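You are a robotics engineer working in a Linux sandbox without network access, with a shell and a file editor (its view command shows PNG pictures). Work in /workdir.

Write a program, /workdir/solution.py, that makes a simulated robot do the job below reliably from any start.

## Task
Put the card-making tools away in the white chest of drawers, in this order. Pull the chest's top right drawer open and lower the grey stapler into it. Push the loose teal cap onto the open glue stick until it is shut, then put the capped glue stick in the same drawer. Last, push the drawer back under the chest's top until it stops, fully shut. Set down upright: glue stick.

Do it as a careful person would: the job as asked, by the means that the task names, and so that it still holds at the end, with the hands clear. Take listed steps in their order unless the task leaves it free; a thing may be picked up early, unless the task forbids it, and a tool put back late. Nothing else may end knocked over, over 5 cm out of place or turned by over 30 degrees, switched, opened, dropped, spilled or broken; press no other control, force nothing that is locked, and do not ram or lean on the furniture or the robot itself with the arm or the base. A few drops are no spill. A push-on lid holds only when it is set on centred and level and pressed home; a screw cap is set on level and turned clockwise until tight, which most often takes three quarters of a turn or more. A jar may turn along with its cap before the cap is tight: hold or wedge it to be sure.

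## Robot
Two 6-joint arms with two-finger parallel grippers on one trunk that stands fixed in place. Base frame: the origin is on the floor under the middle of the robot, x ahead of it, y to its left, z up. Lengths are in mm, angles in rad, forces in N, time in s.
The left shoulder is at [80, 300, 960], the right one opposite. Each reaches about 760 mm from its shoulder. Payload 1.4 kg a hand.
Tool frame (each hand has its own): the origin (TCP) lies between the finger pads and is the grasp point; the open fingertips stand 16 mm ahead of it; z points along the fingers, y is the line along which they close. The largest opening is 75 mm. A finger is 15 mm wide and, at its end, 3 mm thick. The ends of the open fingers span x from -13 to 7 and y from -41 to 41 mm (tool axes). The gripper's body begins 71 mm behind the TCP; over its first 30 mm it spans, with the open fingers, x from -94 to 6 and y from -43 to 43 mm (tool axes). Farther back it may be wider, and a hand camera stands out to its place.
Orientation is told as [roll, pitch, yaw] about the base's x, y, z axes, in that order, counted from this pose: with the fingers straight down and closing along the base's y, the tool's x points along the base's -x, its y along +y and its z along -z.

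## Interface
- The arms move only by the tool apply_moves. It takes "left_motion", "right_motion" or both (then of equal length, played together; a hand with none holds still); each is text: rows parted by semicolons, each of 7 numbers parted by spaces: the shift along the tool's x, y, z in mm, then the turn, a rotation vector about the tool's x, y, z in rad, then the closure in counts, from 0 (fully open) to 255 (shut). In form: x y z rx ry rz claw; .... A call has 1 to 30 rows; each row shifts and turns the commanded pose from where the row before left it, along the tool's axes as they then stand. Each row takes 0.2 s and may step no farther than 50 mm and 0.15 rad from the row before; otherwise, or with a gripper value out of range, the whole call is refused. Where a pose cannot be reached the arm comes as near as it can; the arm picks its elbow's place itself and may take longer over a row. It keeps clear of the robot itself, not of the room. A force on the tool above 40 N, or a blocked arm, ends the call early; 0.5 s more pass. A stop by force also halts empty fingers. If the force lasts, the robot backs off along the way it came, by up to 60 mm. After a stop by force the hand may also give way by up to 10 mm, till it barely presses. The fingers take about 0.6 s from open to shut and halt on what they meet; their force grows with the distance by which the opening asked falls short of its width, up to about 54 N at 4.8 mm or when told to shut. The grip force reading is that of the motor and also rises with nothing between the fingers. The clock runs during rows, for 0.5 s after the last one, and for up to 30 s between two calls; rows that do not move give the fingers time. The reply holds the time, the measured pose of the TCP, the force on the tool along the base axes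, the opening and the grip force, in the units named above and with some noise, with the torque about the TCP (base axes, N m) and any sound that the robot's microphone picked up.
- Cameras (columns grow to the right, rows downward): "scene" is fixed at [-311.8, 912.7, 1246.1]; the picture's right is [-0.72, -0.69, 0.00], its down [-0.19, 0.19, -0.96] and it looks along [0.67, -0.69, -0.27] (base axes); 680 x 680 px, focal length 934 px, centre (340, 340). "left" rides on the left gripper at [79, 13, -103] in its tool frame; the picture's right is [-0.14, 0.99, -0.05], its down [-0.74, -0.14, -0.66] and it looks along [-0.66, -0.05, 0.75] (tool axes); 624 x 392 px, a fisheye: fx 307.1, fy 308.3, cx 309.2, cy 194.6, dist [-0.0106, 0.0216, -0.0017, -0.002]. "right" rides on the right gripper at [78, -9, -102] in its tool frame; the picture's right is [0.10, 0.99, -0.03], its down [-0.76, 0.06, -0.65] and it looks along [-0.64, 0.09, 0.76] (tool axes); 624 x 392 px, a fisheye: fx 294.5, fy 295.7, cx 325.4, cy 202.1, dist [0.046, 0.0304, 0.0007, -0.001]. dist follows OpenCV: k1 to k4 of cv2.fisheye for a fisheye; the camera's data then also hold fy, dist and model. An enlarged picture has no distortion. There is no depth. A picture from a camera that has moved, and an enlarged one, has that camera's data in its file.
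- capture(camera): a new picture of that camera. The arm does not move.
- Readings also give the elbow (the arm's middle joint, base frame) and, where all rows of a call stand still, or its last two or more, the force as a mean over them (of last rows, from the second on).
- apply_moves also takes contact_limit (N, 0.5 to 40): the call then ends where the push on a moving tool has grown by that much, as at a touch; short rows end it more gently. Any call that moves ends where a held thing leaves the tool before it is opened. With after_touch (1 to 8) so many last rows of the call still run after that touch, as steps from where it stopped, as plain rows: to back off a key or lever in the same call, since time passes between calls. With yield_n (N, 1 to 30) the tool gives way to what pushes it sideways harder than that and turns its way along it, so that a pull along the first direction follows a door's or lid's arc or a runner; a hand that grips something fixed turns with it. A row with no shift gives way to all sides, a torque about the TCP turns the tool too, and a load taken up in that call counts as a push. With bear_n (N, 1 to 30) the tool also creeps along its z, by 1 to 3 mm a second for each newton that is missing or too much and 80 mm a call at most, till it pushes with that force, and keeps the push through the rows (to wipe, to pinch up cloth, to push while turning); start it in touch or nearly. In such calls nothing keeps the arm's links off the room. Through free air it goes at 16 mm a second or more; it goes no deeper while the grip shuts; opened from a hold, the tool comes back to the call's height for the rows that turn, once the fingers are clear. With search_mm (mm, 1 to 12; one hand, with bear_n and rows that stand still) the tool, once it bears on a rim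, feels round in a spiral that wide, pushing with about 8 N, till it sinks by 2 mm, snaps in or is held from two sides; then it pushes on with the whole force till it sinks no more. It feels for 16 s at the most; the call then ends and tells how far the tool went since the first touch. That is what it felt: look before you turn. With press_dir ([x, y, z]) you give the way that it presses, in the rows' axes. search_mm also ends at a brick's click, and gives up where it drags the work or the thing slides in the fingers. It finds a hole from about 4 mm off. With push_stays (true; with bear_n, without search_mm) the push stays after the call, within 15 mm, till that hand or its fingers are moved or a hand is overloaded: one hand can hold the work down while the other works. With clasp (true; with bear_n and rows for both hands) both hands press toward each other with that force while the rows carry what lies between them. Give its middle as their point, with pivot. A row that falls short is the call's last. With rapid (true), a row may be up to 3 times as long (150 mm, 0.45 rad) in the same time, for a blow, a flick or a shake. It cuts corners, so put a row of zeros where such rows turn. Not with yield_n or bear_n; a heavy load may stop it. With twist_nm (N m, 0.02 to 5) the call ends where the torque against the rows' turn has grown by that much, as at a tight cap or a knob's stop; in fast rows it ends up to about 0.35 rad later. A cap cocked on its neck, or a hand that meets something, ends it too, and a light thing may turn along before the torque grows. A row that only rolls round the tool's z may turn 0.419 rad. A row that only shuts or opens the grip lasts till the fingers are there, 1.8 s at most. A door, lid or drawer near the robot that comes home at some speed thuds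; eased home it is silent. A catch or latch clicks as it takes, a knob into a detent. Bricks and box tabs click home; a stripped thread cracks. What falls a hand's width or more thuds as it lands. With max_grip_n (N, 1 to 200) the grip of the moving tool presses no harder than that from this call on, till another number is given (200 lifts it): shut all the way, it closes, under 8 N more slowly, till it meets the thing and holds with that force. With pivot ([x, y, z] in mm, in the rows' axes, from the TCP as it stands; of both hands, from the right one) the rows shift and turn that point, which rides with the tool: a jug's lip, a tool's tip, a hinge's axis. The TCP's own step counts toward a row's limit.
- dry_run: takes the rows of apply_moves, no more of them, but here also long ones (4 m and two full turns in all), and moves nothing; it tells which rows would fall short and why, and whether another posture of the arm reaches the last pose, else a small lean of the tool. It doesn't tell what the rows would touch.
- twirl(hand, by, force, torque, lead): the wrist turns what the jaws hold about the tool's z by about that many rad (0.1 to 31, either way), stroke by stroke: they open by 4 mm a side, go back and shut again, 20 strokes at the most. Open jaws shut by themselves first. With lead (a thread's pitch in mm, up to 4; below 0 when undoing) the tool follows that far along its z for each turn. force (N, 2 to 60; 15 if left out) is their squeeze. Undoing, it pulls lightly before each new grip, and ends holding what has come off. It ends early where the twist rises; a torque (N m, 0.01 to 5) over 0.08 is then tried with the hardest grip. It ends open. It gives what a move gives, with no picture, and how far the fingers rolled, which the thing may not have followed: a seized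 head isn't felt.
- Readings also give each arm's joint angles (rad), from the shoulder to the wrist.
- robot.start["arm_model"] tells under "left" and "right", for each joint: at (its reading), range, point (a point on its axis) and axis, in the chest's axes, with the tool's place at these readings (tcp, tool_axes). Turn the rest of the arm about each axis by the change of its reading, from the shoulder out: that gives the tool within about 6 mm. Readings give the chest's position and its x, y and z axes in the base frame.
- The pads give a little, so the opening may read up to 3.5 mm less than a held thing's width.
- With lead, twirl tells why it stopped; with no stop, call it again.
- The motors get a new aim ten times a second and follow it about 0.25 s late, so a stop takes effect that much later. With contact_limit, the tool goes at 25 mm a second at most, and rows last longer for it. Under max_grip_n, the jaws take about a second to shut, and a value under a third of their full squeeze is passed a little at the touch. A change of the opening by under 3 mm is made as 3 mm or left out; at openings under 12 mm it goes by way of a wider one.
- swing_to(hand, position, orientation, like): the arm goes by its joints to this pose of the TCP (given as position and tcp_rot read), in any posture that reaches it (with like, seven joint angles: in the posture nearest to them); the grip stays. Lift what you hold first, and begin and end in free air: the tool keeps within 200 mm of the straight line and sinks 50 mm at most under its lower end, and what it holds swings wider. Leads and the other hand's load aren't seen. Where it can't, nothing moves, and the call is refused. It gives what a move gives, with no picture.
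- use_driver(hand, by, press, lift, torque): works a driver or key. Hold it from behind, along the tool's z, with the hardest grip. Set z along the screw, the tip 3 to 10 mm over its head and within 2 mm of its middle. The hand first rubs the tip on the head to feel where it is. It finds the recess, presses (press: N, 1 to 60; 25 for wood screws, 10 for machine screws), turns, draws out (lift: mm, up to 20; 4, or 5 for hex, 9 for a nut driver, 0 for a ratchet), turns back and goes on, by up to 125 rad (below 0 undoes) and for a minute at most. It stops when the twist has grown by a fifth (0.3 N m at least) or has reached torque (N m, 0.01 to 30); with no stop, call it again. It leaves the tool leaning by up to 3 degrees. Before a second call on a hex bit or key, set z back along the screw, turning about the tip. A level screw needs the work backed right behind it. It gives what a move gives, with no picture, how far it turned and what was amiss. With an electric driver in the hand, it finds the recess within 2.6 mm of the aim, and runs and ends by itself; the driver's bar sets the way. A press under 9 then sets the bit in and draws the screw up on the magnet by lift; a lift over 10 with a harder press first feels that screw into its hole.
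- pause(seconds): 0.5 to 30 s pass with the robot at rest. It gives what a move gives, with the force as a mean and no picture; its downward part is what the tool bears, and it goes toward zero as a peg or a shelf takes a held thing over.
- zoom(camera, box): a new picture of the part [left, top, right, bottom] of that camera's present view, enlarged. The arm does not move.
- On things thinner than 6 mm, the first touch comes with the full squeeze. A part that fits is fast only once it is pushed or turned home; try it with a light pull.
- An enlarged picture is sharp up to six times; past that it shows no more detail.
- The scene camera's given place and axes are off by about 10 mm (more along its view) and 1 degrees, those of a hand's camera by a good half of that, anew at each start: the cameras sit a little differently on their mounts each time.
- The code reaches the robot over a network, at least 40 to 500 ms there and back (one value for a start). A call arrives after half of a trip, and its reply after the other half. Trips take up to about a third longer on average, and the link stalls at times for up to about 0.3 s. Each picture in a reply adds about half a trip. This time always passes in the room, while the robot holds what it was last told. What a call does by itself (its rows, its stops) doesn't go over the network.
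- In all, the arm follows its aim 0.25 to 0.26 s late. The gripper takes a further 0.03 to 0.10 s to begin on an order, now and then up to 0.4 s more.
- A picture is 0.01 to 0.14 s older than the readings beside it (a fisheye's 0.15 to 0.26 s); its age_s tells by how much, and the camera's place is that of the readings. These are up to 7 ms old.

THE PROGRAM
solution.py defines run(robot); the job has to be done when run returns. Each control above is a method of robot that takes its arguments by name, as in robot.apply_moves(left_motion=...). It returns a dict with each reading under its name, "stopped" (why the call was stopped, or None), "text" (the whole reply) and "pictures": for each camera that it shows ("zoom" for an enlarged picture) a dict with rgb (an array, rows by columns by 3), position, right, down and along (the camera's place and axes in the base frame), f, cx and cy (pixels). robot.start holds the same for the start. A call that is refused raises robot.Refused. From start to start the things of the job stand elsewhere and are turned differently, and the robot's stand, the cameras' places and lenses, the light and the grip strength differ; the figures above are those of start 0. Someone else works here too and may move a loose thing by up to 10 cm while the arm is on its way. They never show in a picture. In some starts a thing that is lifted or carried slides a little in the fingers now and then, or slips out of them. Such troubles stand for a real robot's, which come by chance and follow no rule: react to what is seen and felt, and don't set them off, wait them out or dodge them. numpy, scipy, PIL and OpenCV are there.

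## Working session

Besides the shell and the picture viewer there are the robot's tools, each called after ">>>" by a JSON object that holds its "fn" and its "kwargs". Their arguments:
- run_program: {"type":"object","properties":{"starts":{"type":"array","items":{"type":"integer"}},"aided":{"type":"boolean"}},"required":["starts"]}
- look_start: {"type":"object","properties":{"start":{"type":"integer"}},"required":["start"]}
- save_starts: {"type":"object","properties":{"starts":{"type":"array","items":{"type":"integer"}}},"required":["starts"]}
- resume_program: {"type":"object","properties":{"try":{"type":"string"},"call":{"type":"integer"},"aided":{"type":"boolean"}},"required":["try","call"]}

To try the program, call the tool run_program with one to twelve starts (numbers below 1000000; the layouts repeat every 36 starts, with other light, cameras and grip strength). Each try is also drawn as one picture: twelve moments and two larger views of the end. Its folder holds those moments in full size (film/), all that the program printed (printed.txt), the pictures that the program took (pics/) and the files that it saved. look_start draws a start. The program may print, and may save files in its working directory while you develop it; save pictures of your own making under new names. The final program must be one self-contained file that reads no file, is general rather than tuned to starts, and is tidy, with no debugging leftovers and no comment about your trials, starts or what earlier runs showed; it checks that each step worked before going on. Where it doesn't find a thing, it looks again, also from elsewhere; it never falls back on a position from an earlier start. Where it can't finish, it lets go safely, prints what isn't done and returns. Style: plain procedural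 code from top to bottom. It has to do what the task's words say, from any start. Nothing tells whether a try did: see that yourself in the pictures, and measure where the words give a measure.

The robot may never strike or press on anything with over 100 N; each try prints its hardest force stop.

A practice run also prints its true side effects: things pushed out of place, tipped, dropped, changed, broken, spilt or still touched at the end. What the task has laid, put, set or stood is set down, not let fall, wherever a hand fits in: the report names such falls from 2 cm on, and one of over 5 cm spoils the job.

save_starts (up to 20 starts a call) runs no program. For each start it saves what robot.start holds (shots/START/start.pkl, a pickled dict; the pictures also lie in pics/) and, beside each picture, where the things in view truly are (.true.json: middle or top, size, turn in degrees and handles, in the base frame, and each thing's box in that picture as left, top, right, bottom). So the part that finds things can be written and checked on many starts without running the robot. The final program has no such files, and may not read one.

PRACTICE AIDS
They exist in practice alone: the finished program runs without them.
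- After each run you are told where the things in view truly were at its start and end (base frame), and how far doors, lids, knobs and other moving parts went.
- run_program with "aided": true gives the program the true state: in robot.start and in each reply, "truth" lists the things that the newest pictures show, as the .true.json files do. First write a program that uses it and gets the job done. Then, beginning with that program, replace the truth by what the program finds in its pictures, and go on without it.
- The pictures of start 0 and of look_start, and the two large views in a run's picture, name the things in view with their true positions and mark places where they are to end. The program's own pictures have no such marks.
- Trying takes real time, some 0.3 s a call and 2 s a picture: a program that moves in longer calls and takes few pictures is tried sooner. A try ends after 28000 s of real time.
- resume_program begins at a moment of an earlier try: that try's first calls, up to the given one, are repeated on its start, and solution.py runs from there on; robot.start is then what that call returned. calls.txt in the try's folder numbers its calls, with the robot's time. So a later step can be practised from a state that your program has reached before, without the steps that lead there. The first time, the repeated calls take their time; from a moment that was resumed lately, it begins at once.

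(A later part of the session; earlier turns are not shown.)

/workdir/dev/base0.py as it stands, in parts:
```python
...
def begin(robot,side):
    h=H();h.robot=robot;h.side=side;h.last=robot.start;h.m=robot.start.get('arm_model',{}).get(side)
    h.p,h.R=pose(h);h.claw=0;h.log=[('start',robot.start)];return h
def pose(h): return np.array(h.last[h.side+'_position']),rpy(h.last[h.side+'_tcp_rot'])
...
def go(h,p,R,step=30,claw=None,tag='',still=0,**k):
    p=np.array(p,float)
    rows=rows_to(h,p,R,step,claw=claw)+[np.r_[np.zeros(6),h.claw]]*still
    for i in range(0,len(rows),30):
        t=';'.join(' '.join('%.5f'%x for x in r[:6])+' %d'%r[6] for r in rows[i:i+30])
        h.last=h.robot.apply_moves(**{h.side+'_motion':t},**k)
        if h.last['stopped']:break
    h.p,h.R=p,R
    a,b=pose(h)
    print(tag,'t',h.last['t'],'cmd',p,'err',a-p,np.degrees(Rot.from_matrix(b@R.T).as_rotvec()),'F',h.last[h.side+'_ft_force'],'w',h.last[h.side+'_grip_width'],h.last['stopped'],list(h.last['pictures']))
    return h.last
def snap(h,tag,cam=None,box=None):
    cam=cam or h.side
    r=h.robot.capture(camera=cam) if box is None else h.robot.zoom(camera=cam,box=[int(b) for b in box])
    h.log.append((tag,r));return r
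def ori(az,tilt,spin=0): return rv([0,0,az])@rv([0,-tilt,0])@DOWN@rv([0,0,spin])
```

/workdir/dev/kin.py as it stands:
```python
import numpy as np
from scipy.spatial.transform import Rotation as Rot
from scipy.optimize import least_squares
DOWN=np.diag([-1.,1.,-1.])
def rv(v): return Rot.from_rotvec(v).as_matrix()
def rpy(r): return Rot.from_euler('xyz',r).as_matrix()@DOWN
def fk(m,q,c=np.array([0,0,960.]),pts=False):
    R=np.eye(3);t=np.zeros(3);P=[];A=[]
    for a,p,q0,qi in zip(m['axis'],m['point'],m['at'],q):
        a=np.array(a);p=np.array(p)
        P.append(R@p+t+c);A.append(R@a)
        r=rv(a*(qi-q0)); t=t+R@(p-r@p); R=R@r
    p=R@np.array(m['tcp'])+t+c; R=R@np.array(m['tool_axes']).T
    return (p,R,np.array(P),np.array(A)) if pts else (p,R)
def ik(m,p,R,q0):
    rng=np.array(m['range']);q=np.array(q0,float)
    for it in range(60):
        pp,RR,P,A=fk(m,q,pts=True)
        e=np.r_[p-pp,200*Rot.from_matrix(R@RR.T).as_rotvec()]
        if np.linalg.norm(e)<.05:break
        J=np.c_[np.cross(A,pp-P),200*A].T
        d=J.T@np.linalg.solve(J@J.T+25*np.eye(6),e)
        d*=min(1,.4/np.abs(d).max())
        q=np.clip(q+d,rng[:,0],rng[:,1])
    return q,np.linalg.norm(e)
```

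```bash
cd /workdir; ls runs/005_start1 runs/005_start1/*/; cut -c1-300 runs/005_start1/printed.txt | head -60
```

```text
runs/005_start1:
calls.txt
film
film.png
log.pkl
pics
printed.txt
solution.py

runs/005_start1/film/:
00_0s.png
01_6s.png
02_6s.png
03_12s.png
04_17s.png
05_22s.png
06_22s.png
07_27s.png
08_33s.png
09_38s.png
10_38s.png
11_42s.png

runs/005_start1/pics/:
000_left.json
000_left.png
000_right.json
000_right.png
000_scene.json
000_scene.png
007_zoom.json
007_zoom.png
008_zoom.json
008_zoom.png
009_zoom.json
009_zoom.png
011_left.json
011_left.png
014_left.json
014_left.png
016_left.json
016_left.png
019_left.json
019_left.png
021_left.json
021_left.png
023_left.json
023_left.png
026_left.json
026_left.png
029_left.json
029_left.png
031_left.json
031_left.png
033_left.json
033_left.png
036_left.json
036_left.png
038_left.json
038_left.png
040_left.json
040_left.png
041_zoom.json
041_zoom.png
043_zoom.json
043_zoom.png
045_left.json
045_left.png
046_zoom.json
046_zoom.png
[{'name': 'top right craft chest drawer', 'centre': [657.0, 298.0, 710.0], 'handles': [[535.0, 161.0, 725.0]], 'moves': 'slides', 'axis': [-0.66, -0.75, 0.0], 'now': 0.0, 'shut_open': [0.0, 333.0]}, {'name': 'stapler', 'centre': [445.0, 478.0, 848.0], 'size': [150.0, 38.0, 32.0], 'yaw': -115.0, 'til
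 t 0.9 cmd [397.2 298.6 885. ] err [ 0.  -0.2  0. ] [ 0.   0.  -0.1] F [-0.7, -0.4, 1.1] w 75.0 None []
 t 1.9 cmd [397.2 298.6 885. ] err [ 0.  -0.2  0. ] [ 0.   0.  -0.1] F [-0.3, -0.1, 0.3] w 75.0 None []
 t 3.0 cmd [397.2 298.6 885. ] err [ 0.  -0.2  0. ] [ 0.   0.  -0.1] F [-0.2, -0.3, -0.6] w 75.0 None []
t: 3.0
left_position: [397.2, 298.4, 885.0]
left_tcp_rot: [0.0, -0.002, -0.011]
left_ft_force: [-0.2, -0.3, -0.6]
left_mean force: [0.03, -0.2, -0.2]
left_ft_torque: [0.02, -0.02, -0.01]
left_grip_width: 75.0
left_grip_force: 0.0
left_joint angles: [0.005, 0.466, 0.0, 1.628, 1.045, 1.571, -0.005]
left_elbow: [198.9, 299.0, 1196.0]
right_position: [299.3, -245.7, 884.1]
right_tcp_rot: [-0.002, -0.004, -0.011]
right_ft_force: [1.2, -0.1, 0.3]
right_mean force: [0.08, -0.02, 0.4]
right_ft_torque: [-0.02, -0.01, -0.01]
right_grip_width: 75.0
right_grip_force: 0.0
right_joint angles: [0.19, 0.133, 0.0, 2.073, 0.932, 1.574, 0.201]
right_elbow: [113.9, -290.1, 1222.2]
left joints allow a turn about the tool's z of: [2.094, -2.094]
chest position: [0.1, -0.0, 960.1]
chest axes: [[1.0, 0.0, 0.0], [0.0, 1.0, 0.0], [0.0, 0.0, 1.0]]
dict_keys(['stopped', 'text', 't', 'left_position', 'left_tcp_rot', 'left_ft_force', 'left_mean force', 'left_ft_torque', 'left_grip_width', 'left_grip_force', 'left_joint angles', 'left_elbow', 'right_position', 'right_tcp_rot', 'right_ft_force', 'right_mean force', 'right_ft_torque', 'right_grip_w
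 t 4.8 cmd [ 330.  300. 1000.] err [ 0.6  0.3 -5.6] [0.  0.8 0.1] F [0.1, -1.1, -3.2] w 75.0 None []
 t 5.9 cmd [ 330.  300. 1000.] err [ 0.6  0.3 -5.7] [0.  0.8 0.1] F [0.0, 0.1, -2.5] w 75.0 None []
4.25 times; it has an f, cx and cy of its own {'position': array([-241.4, 1000.1, 1139.5]), 'right': array([-0.7, -0.7,  0. ]), 'down': array([-0.1,  0.1, -1. ]), 'along': array([ 0.7, -0.7, -0.2]), 'f': 3970.1, 'cx': 552.5, 'cy': -425.0, 'age_s': 0.097, 'rgb': (680, 680, 3)}
 t 9.3 cmd [ 298.8  226.1 1000. ] err [ 0.9  0.2 -1.8] [-0.1  0.3 -0.1] F [3.4, 0.1, 1.8] w 75.0 None []
 t 11.7 cmd [ 375.3  202.5 1020. ] err [-2.6  1.1 -1. ] [-0.1  0.1 -0.1] F [-0.3, 1.4, 0.0] w 75.0 None []
 t 14.1 cmd [442.1 181.8 990. ] err [-1.5  1.6  2.3] [-0.3 -0.5 -0. ] F [-6.8, 1.7, -2.5] w 75.0 None []
 t 17.3 cmd [ 308.8  325.  1000. ] err [ 1.   1.4 -1.6] [0.1 0.  0.3] F [3.6, 0.2, 1.5] w 75.0 None []
 t 19.6 cmd [ 388.4  332.9 1020. ] err [-3.   0.2  0.8] [ 0.2  0.3 -0. ] F [-4.3, -0.2, -4.0] w 75.0 None []
 t 22.0 cmd [458.  339.9 990. ] err [0.2 1.  3.7] [ 0.2 -0.6  0. ] F [-6.0, -0.6, -2.3] w 75.0 None []
 t 25.1 cmd [ 279.4  419.9 1000. ] err [2.9 2.5 0.3] [ 0.2  0.1 -0.1] F [2.9, 0.9, -0.1] w 75.0 None []
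 t 27.4 cmd [ 349.6  458.2 1020. ] err [-2.3 -0.4  0. ] [ 0.   0.2 -0.1] F [-2.0, -1.4, -0.9] w 75.0 None []
 t 29.6 cmd [411.  491.8 990. ] err [-31.9 -17.9  21.7] [-1.8  3.1 -0.2] F [1.9, 1.7, 2.0] w 75.0 stopped in row 5 (left hand): the arm was blocked (forearm on something outside); the commanded pose is now the measured one []
 t 31.2 cmd [ 215.4  495.8 1000. ] err [163.8 -21.7  11.7] [  1.4  -1.8 -23.1] F [0.7, 0.5, 1.6] w 75.0 None []
 t 33.0 cmd [ 265.1  558.5 1020. ] err [113.5 -84.3  -7.7] [ -9.9  11.7 -23.3] F [3.2, 1.3, 1.5] w 75.0 stopped in row 3 (left hand): the arm was blocked (forearm on something outside); the commanded pose is now the measured one []
 t 34.5 cmd [308.6 613.3 990. ] err [  69.8 -138.9   22.2] [ -2.5   2.8 -23.3] F [-1.4, -1.1, -0.1] w 75.0 None []
taken
 t 37.2 cmd [264.9 490.9 960. ] err [  25.8 -111.6   29.3] [ -2.5   3.1 -23.4] F [2.0, 1.4, 2.1] w 75.0 None []
2.22 times; it has an f, cx and cy of its own {'position': array([ 186.6,  350.2, 1071.5]), 'right': array([-0.2,  1. , -0.1]), 'down': array([0.6, 0.2, 0.7]), 'along': array([ 0.7,  0.1, -0.7]), 'f': 670.9, 'cx': 340.0, 'cy': 369.7, 'age_s': 0.222, 'rgb': (624, 624, 3)}
{'position': array([ 186.6,  350.2, 1071.5]), 'right': array([-0.2,  1. , -0.1]), 'down': array([0.6, 0.2, 0.7]), 'along': array([ 0.7,  0.1, -0.7]), 'f': 145.5, 'cx': 311.8, 'cy': 311.8, 'age_s': 0.237, 'rgb': (624, 624, 3)}
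 t 40.5 cmd [264.9 490.9 960. ] err [  26.  -112.    29.1] [ -2.5   3.  -23.1] F [2.4, 1.2, 1.0] w 0.0 None []
```

View /workdir/runs/005_start1/film.png

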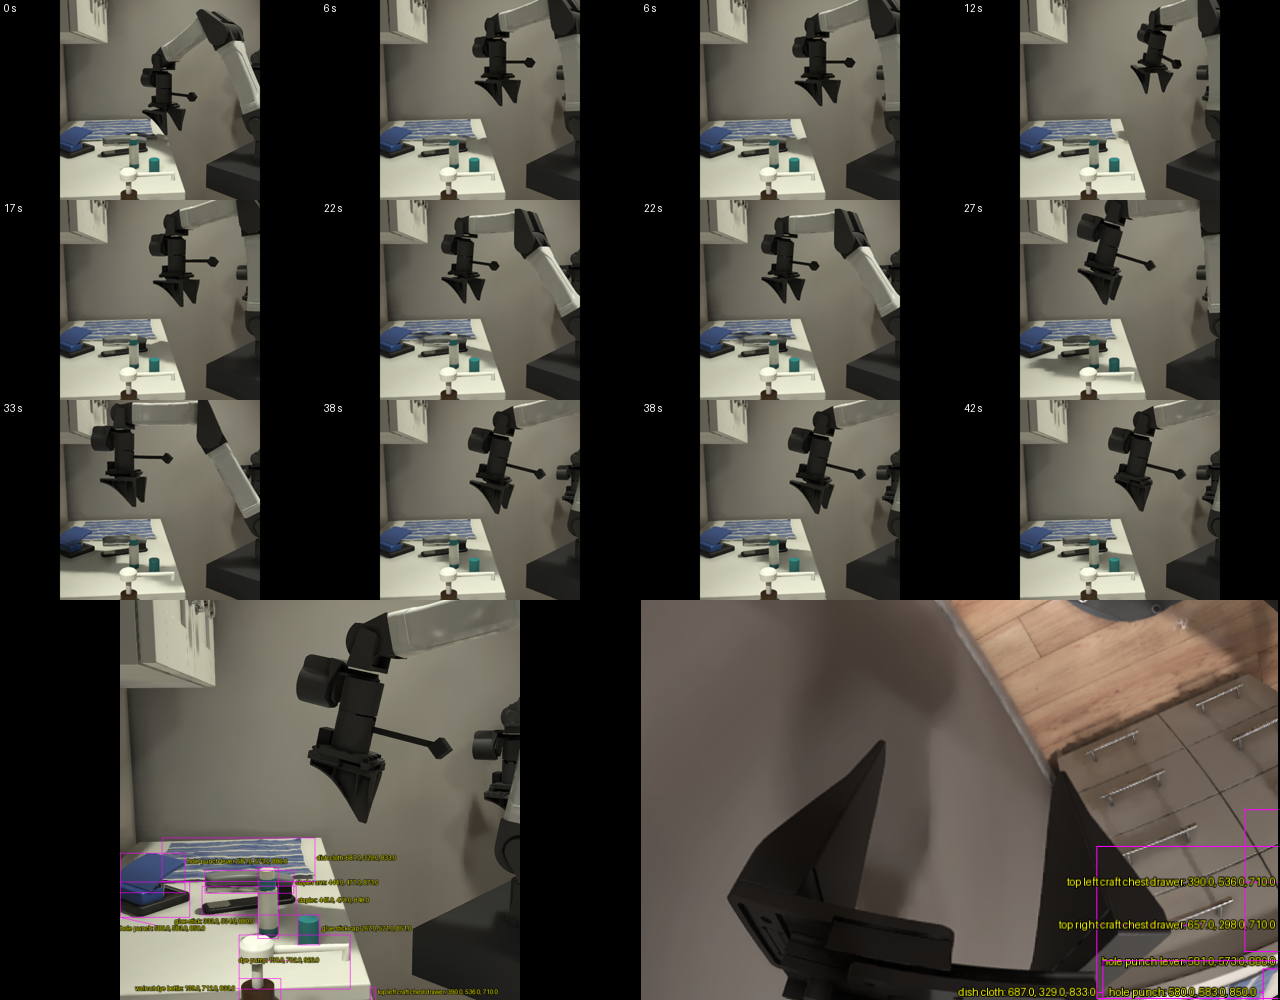

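```bash
cd /workdir; cat > dev/sheet.py <<'E'
import sys,os
from PIL import Image, ImageDraw
def sheet(files,n,w,name='/workdir/v.png'):
    ims=[Image.open(f).convert('RGB') if isinstance(f,str) else Image.fromarray(f) for f in files]
    ims=[im.resize((w,int(im.height*w/im.width)),Image.LANCZOS) for im in ims]
    hs=[max(im.height for im in ims[i:i+n]) for i in range(0,len(ims),n)]
    S=Image.new('RGB',(n*w,sum(hs)))
    for k,im in enumerate(ims):
        if isinstance(files[k],str): ImageDraw.Draw(im).text((3,3),os.path.basename(files[k])[:-4],fill=(255,255,0),font_size=14)
        S.paste(im,((k%n)*w,sum(hs[:k//n])))
    S.save(name)
if __name__=='__main__': sheet(sys.argv[3:],int(sys.argv[1]),int(sys.argv[2]))
E
cd runs/005_start1/pics; python3 /workdir/dev/sheet.py 3 600 007_zoom.png 008_zoom.png 009_zoom.png 041_zoom.png 043_zoom.png 046_zoom.png; cp /workdir/v.png /workdir/v2.png;  python3 /workdir/dev/sheet.py 3 560 011_left.png 014_left.png 016_left.png 019_left.png 021_left.png 023_left.png 026_left.png 029_left.png 031_left.png
```

```text
(no output)
```

View /workdir/v2.png

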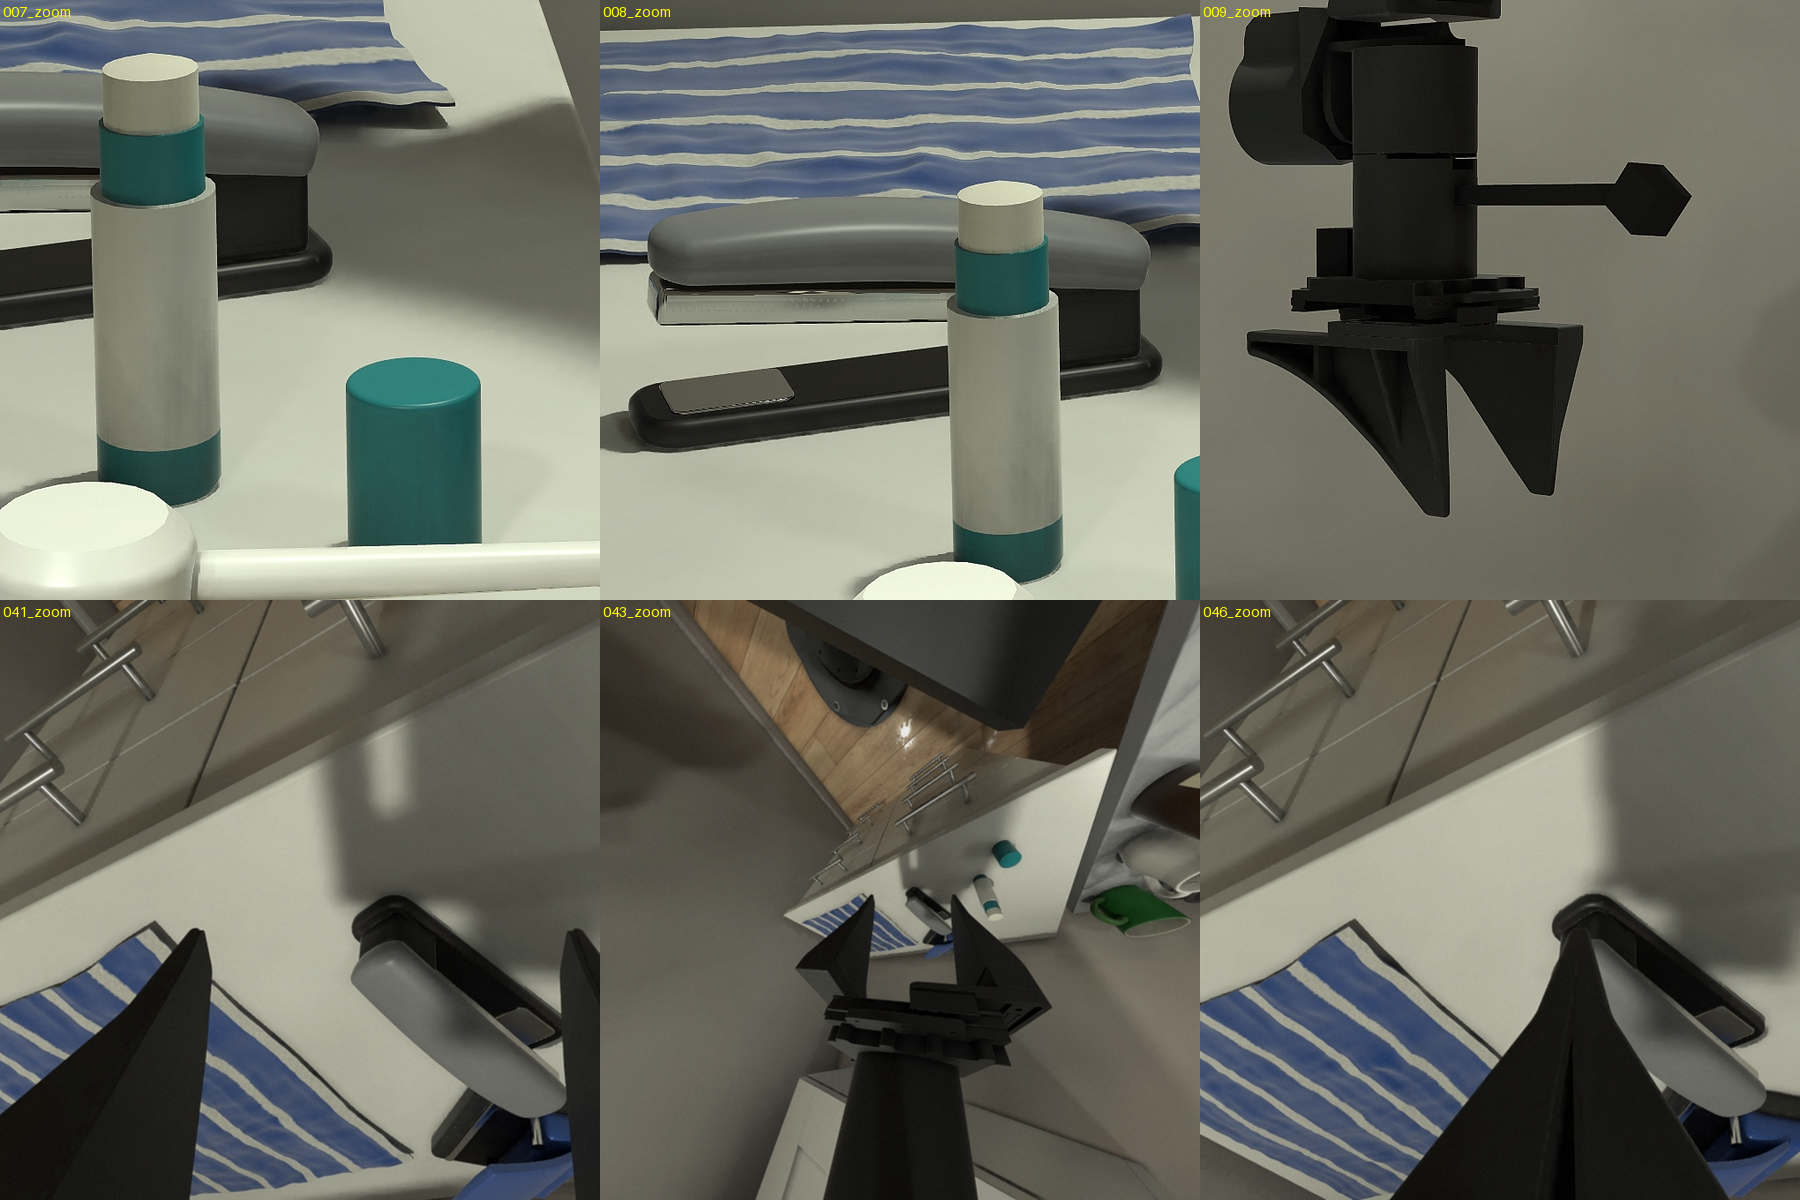

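View /workdir/v.png

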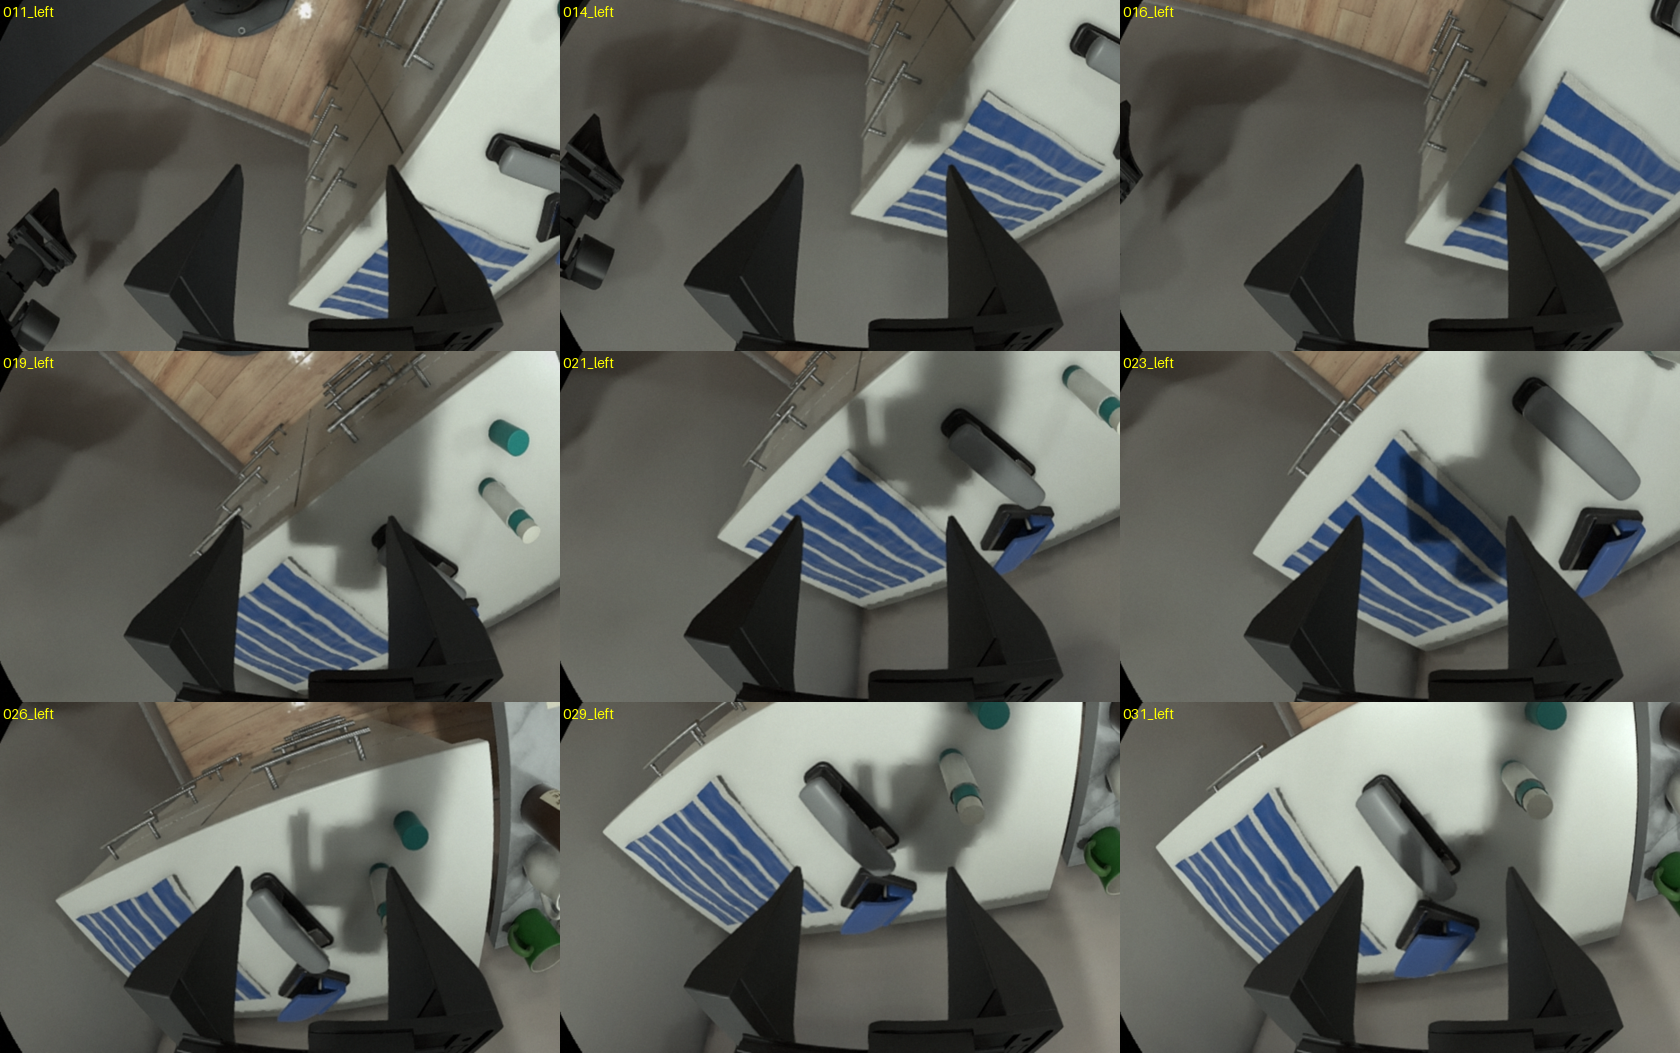

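```bash
cd /workdir; cat > dev/util.py <<'E'
import pickle,json,glob,os,sys,numpy as np,cv2
sys.path.insert(0,'/workdir/dev')
from kin import *
from sheet import sheet
np.set_printoptions(precision=2,suppress=True,linewidth=170)
def start(i): return pickle.load(open(f'/workdir/shots/{i}/start.pkl','rb'))
def truth(i):
    T={}
    if not os.path.exists(f'/workdir/shots/{i}/start.pkl'): i=i%36 if i%36!=3 else 39
    for f in glob.glob(f'/workdir/shots/{i}/pics/*.true.json'):
        for t in json.load(open(f))['things']: T[t['name']]=t
    return T
def frame(i):
    """origin at handle; columns: right, inward, up"""
    T=truth(i);d=T['top right craft chest drawer']
    h=np.array(d['handles'][0])
    if 'top left craft chest drawer' in T:
        l=T['top left craft chest drawer'];u=h-l['handles'][0]+np.array(d['centre'])-l['centre']
    else: u=np.cross([0,0,1],d['axis'])
    u=u/np.linalg.norm(u)
    return h,np.c_[u,np.cross([0,0,1],u),[0,0,1]]
def camR(c): return np.c_[c['right'],c['down'],c['along']]
def ray(c,px):
    d=camR(c)@np.array([(px[0]-c['cx'])/c['f'],(px[1]-c['cy'])/c['f'],1]);return np.array(c['position']),d/np.linalg.norm(d)
def tri(rays):
    A=sum(np.eye(3)-np.outer(d,d) for o,d in rays);b=sum((np.eye(3)-np.outer(d,d))@o for o,d in rays)
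    x=np.linalg.solve(A,b);return x,[round(np.linalg.norm(np.cross(x-o,d)),1) for o,d in rays]
ALL=[i if i!=3 else 39 for i in range(36)]
E
cat > dev/t2.py <<'E'
from util import *
def t(d):
    rs=[]
    for i,px in d.items():
        o,dd=ray(start(i)['pictures']['scene'],px);h,F=frame(i);rs.append((F.T@(o-h),F.T@dd))
    return tri(rs)
print('cab FR',t({1:(162,147),0:(58,96),27:(442,151.5)}))
print('cab FL',t({1:(35,108),27:(115.5,151.5)}))
print('top FR',t({0:(261,355),27:(437.5,301)}))
print('top FL',t({1:(424,657),27:(154,301)}))
for i in ALL:
    s=start(i);out=[]
    for side in ('left','right'):
        p=np.array(s[side+'_position']);R=rpy(s[side+'_tcp_rot']);c=s['pictures'][side]
        out+= [np.round(R.T@(c['position']-p)),R.T@c['along'],c['f']]
    print(i,*out)
E
python3 dev/t2.py
```

```text
cab FR (array([120.23, 258.65, 482.49]), [np.float64(23.1), np.float64(19.5), np.float64(4.0)])
cab FL (array([-474.41,  263.93,  468.93]), [np.float64(0.9), np.float64(0.9)])
top FR (array([191.87,  31.2 , 134.66]), [np.float64(2.5), np.float64(2.5)])
top FL (array([-546.9 ,   18.32,   99.47]), [np.float64(13.7), np.float64(13.7)])
0 [  79.   12. -104.] [-0.66 -0.05  0.75] 307.1 [  78.   -9. -103.] [-0.64  0.09  0.76] 294.5
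1 [  86.    7. -105.] [-0.57 -0.12  0.81] 301.7 [  80.  -13. -105.] [-0.61  0.04  0.79] 328.1
2 [  86.   13. -104.] [-0.59 -0.05  0.81] 320.3 [  80.   -7. -103.] [-0.63  0.11  0.77] 296.0
39 [  83.    5. -102.] [-0.58 -0.04  0.81] 314.4 [  83.  -15. -105.] [-0.61 -0.01  0.79] 335.8
4 [  88.    2. -106.] [-0.6  -0.03  0.8 ] 307.9 [  80.   -3. -100.] [-0.55 -0.01  0.83] 311.3
5 [  81.   10. -103.] [-0.58 -0.1   0.81] 326.8 [  81.   -3. -101.] [-0.61 -0.    0.79] 326.3
6 [  80.    3. -104.] [-0.57 -0.09  0.82] 325.0 [  84.  -12. -105.] [-0.65  0.06  0.75] 296.3
7 [  84.   13. -104.] [-0.55 -0.08  0.83] 344.5 [  78.   -3. -100.] [-0.61  0.08  0.79] 301.9
8 [  78.    9. -102.] [-0.64 -0.03  0.76] 322.1 [  80.   -7. -104.] [-0.63  0.12  0.77] 320.8
9 [  76.    2. -100.] [-0.65 -0.08  0.76] 336.4 [  82.   -5. -101.] [-0.55  0.02  0.83] 324.7
10 [  83.    5. -104.] [-0.55 -0.1   0.83] 300.7 [  82.  -12. -103.] [-0.64  0.05  0.76] 331.8
11 [  76.    6. -101.] [-0.61 -0.09  0.79] 312.4 [  83.   -5. -103.] [-0.62  0.01  0.79] 307.6
12 [ 78.   6. -99.] [-0.58 -0.03  0.81] 331.0 [  78.  -10. -100.] [-0.67  0.11  0.74] 324.5
13 [  83.   11. -106.] [-0.59 -0.13  0.8 ] 295.1 [  81.  -14. -102.] [-0.63  0.01  0.78] 298.6
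14 [  82.    0. -101.] [-0.66 -0.11  0.75] 307.4 [  86.   -4. -103.] [-0.65  0.11  0.75] 333.9
15 [  82.    6. -100.] [-0.64 -0.    0.77] 324.8 [  78.   -9. -102.] [-0.56  0.06  0.83] 312.2
16 [  79.    6. -103.] [-0.66 -0.02  0.75] 295.0 [  79.   -7. -101.] [-0.58  0.    0.82] 316.4
17 [  84.   10. -105.] [-0.66 -0.04  0.75] 303.1 [  84.   -4. -101.] [-0.62  0.06  0.78] 303.1
18 [  80.    4. -100.] [-0.63 -0.09  0.77] 290.7 [  80.   -7. -102.] [-0.66  0.06  0.74] 335.9
19 [  77.    2. -100.] [-0.67 -0.09  0.74] 290.7 [  88.   -3. -104.] [-0.65  0.05  0.75] 297.4
20 [  84.    6. -101.] [-0.62 -0.1   0.77] 305.7 [  81.   -2. -103.] [-0.6   0.06  0.8 ] 311.4
21 [  83.   13. -101.] [-0.58 -0.02  0.82] 294.8 [  88.  -13. -105.] [-0.57 -0.01  0.82] 317.9
22 [ 76.   6. -99.] [-0.65 -0.08  0.76] 304.8 [  86.   -2. -103.] [-0.58  0.09  0.81] 302.6
23 [  84.    4. -105.] [-0.58 -0.01  0.82] 336.6 [  85.   -8. -102.] [-0.6   0.04  0.8 ] 318.5
24 [  82.    4. -103.] [-0.63 -0.11  0.77] 318.5 [  75.   -6. -100.] [-0.63  0.13  0.76] 317.4
25 [  78.    3. -100.] [-0.58 -0.07  0.81] 318.4 [ 84.  -5. -99.] [-0.57  0.02  0.82] 334.7
26 [  81.    8. -100.] [-0.6  -0.11  0.79] 301.9 [ 72. -10. -96.] [-0.59  0.08  0.8 ] 328.1
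27 [  82.    5. -102.] [-0.6  -0.09  0.8 ] 313.7 [ 81.  -4. -99.] [-0.58  0.07  0.81] 309.0
28 [  85.    2. -103.] [-0.61 -0.02  0.79] 326.1 [  84.   -2. -103.] [-0.57  0.08  0.82] 294.3
29 [  77.    5. -101.] [-0.61 -0.11  0.78] 301.4 [  80.  -13. -102.] [-0.62  0.09  0.78] 333.9
30 [  83.    6. -102.] [-0.58 -0.04  0.81] 330.8 [  78.   -5. -101.] [-0.57  0.06  0.82] 322.7
31 [  76.    3. -101.] [-0.64 -0.07  0.77] 329.2 [  85.  -11. -101.] [-0.6   0.03  0.8 ] 315.3
32 [  83.   12. -105.] [-0.66 -0.01  0.75] 301.5 [  82.   -9. -102.] [-0.59 -0.01  0.8 ] 297.0
33 [  83.    5. -100.] [-0.63 -0.12  0.77] 303.6 [  86.   -7. -102.] [-0.57  0.02  0.82] 332.9
34 [  78.    7. -104.] [-0.57 -0.01  0.82] 332.5 [  80.  -14. -101.] [-0.59  0.08  0.8 ] 307.7
35 [  85.    4. -102.] [-0.66 -0.04  0.75] 303.5 [  80.  -10. -105.] [-0.63  0.1   0.77] 301.1
```

```bash
cd /workdir; cat >> dev/base0.py <<'E'
def T(h,name):
    for t in h.last['truth']:
        if t['name']==name:return t
def fine(h,p,R,n=3,**k):
    p=np.array(p,float)
    go(h,p,R,**k)
    for i in range(n):
        a,b=pose(h)
        if np.linalg.norm(a-p)<.7:break
        go(h,h.p+p-a,R@b.T@h.R,tag='  fix')
E
sed -i "s/^    h.p,h.R=p,R$/    h.p,h.R=pose(h) if h.last['stopped'] else (p,R)\n    h.log.append(('go '+tag,dict(h.last,cmd=(p,R))))/" dev/base0.py
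cat > dev/e2.py <<'E'
def run(robot):
    h=begin(robot,'left')
    st=T(h,'stapler');c=np.array(st['centre']);z0=st['foot_top_z'][0]
    az=np.arctan2(c[1]-300,c[0]-60)
    y=np.radians(st['yaw']);y=az+(y-az+np.pi/2)%np.pi-np.pi/2
    print(robot.dry_run(left_motion='0 0 -10 0 0 0 0; 0 0 -400 0 0 0 0')['text'])
    go(h,[380,300,940],h.R)
    go(h,[c[0],c[1],z0+95],ori(y,0))
    snap(h,'above')
    fine(h,[c[0],c[1],z0+32],ori(y,0),step=10)
    snap(h,'at');snap(h,'s','scene')
    go(h,h.p,h.R,claw=255,still=2,max_grip_n=30);print(h.last['text'])
    snap(h,'shut')
    go(h,[c[0],c[1],z0+110],ori(y,0),step=15)
    print(T(h,'stapler'),T(h,'stapler arm'))
    snap(h,'up');snap(h,'s','scene')
    print(T(h,'stapler'),T(h,'stapler arm'))
    go(h,[400,250,960],ori(0,0))
    snap(h,'up')
    rng=np.random.default_rng(0)
    n=0
    while n<70:
        az=rng.uniform(-.7,0);r=rng.uniform(250,520);z=rng.uniform(940,1080)
        R=ori(az+rng.uniform(-.6,.6),rng.uniform(0,.9),rng.uniform(-1,1))
        p=np.array([60+r*np.cos(az),300+r*np.sin(az),z])
        if ik(h.m,p,R,h.last['left_joint angles'])[1]>1:continue
        go(h,p,R,still=2,tag='cal');n+=1
    pickle.dump(h.log,open('log.pkl','wb'))
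E
cat dev/kin.py dev/base0.py dev/e2.py > solution.py
```

```text
(no output)
```

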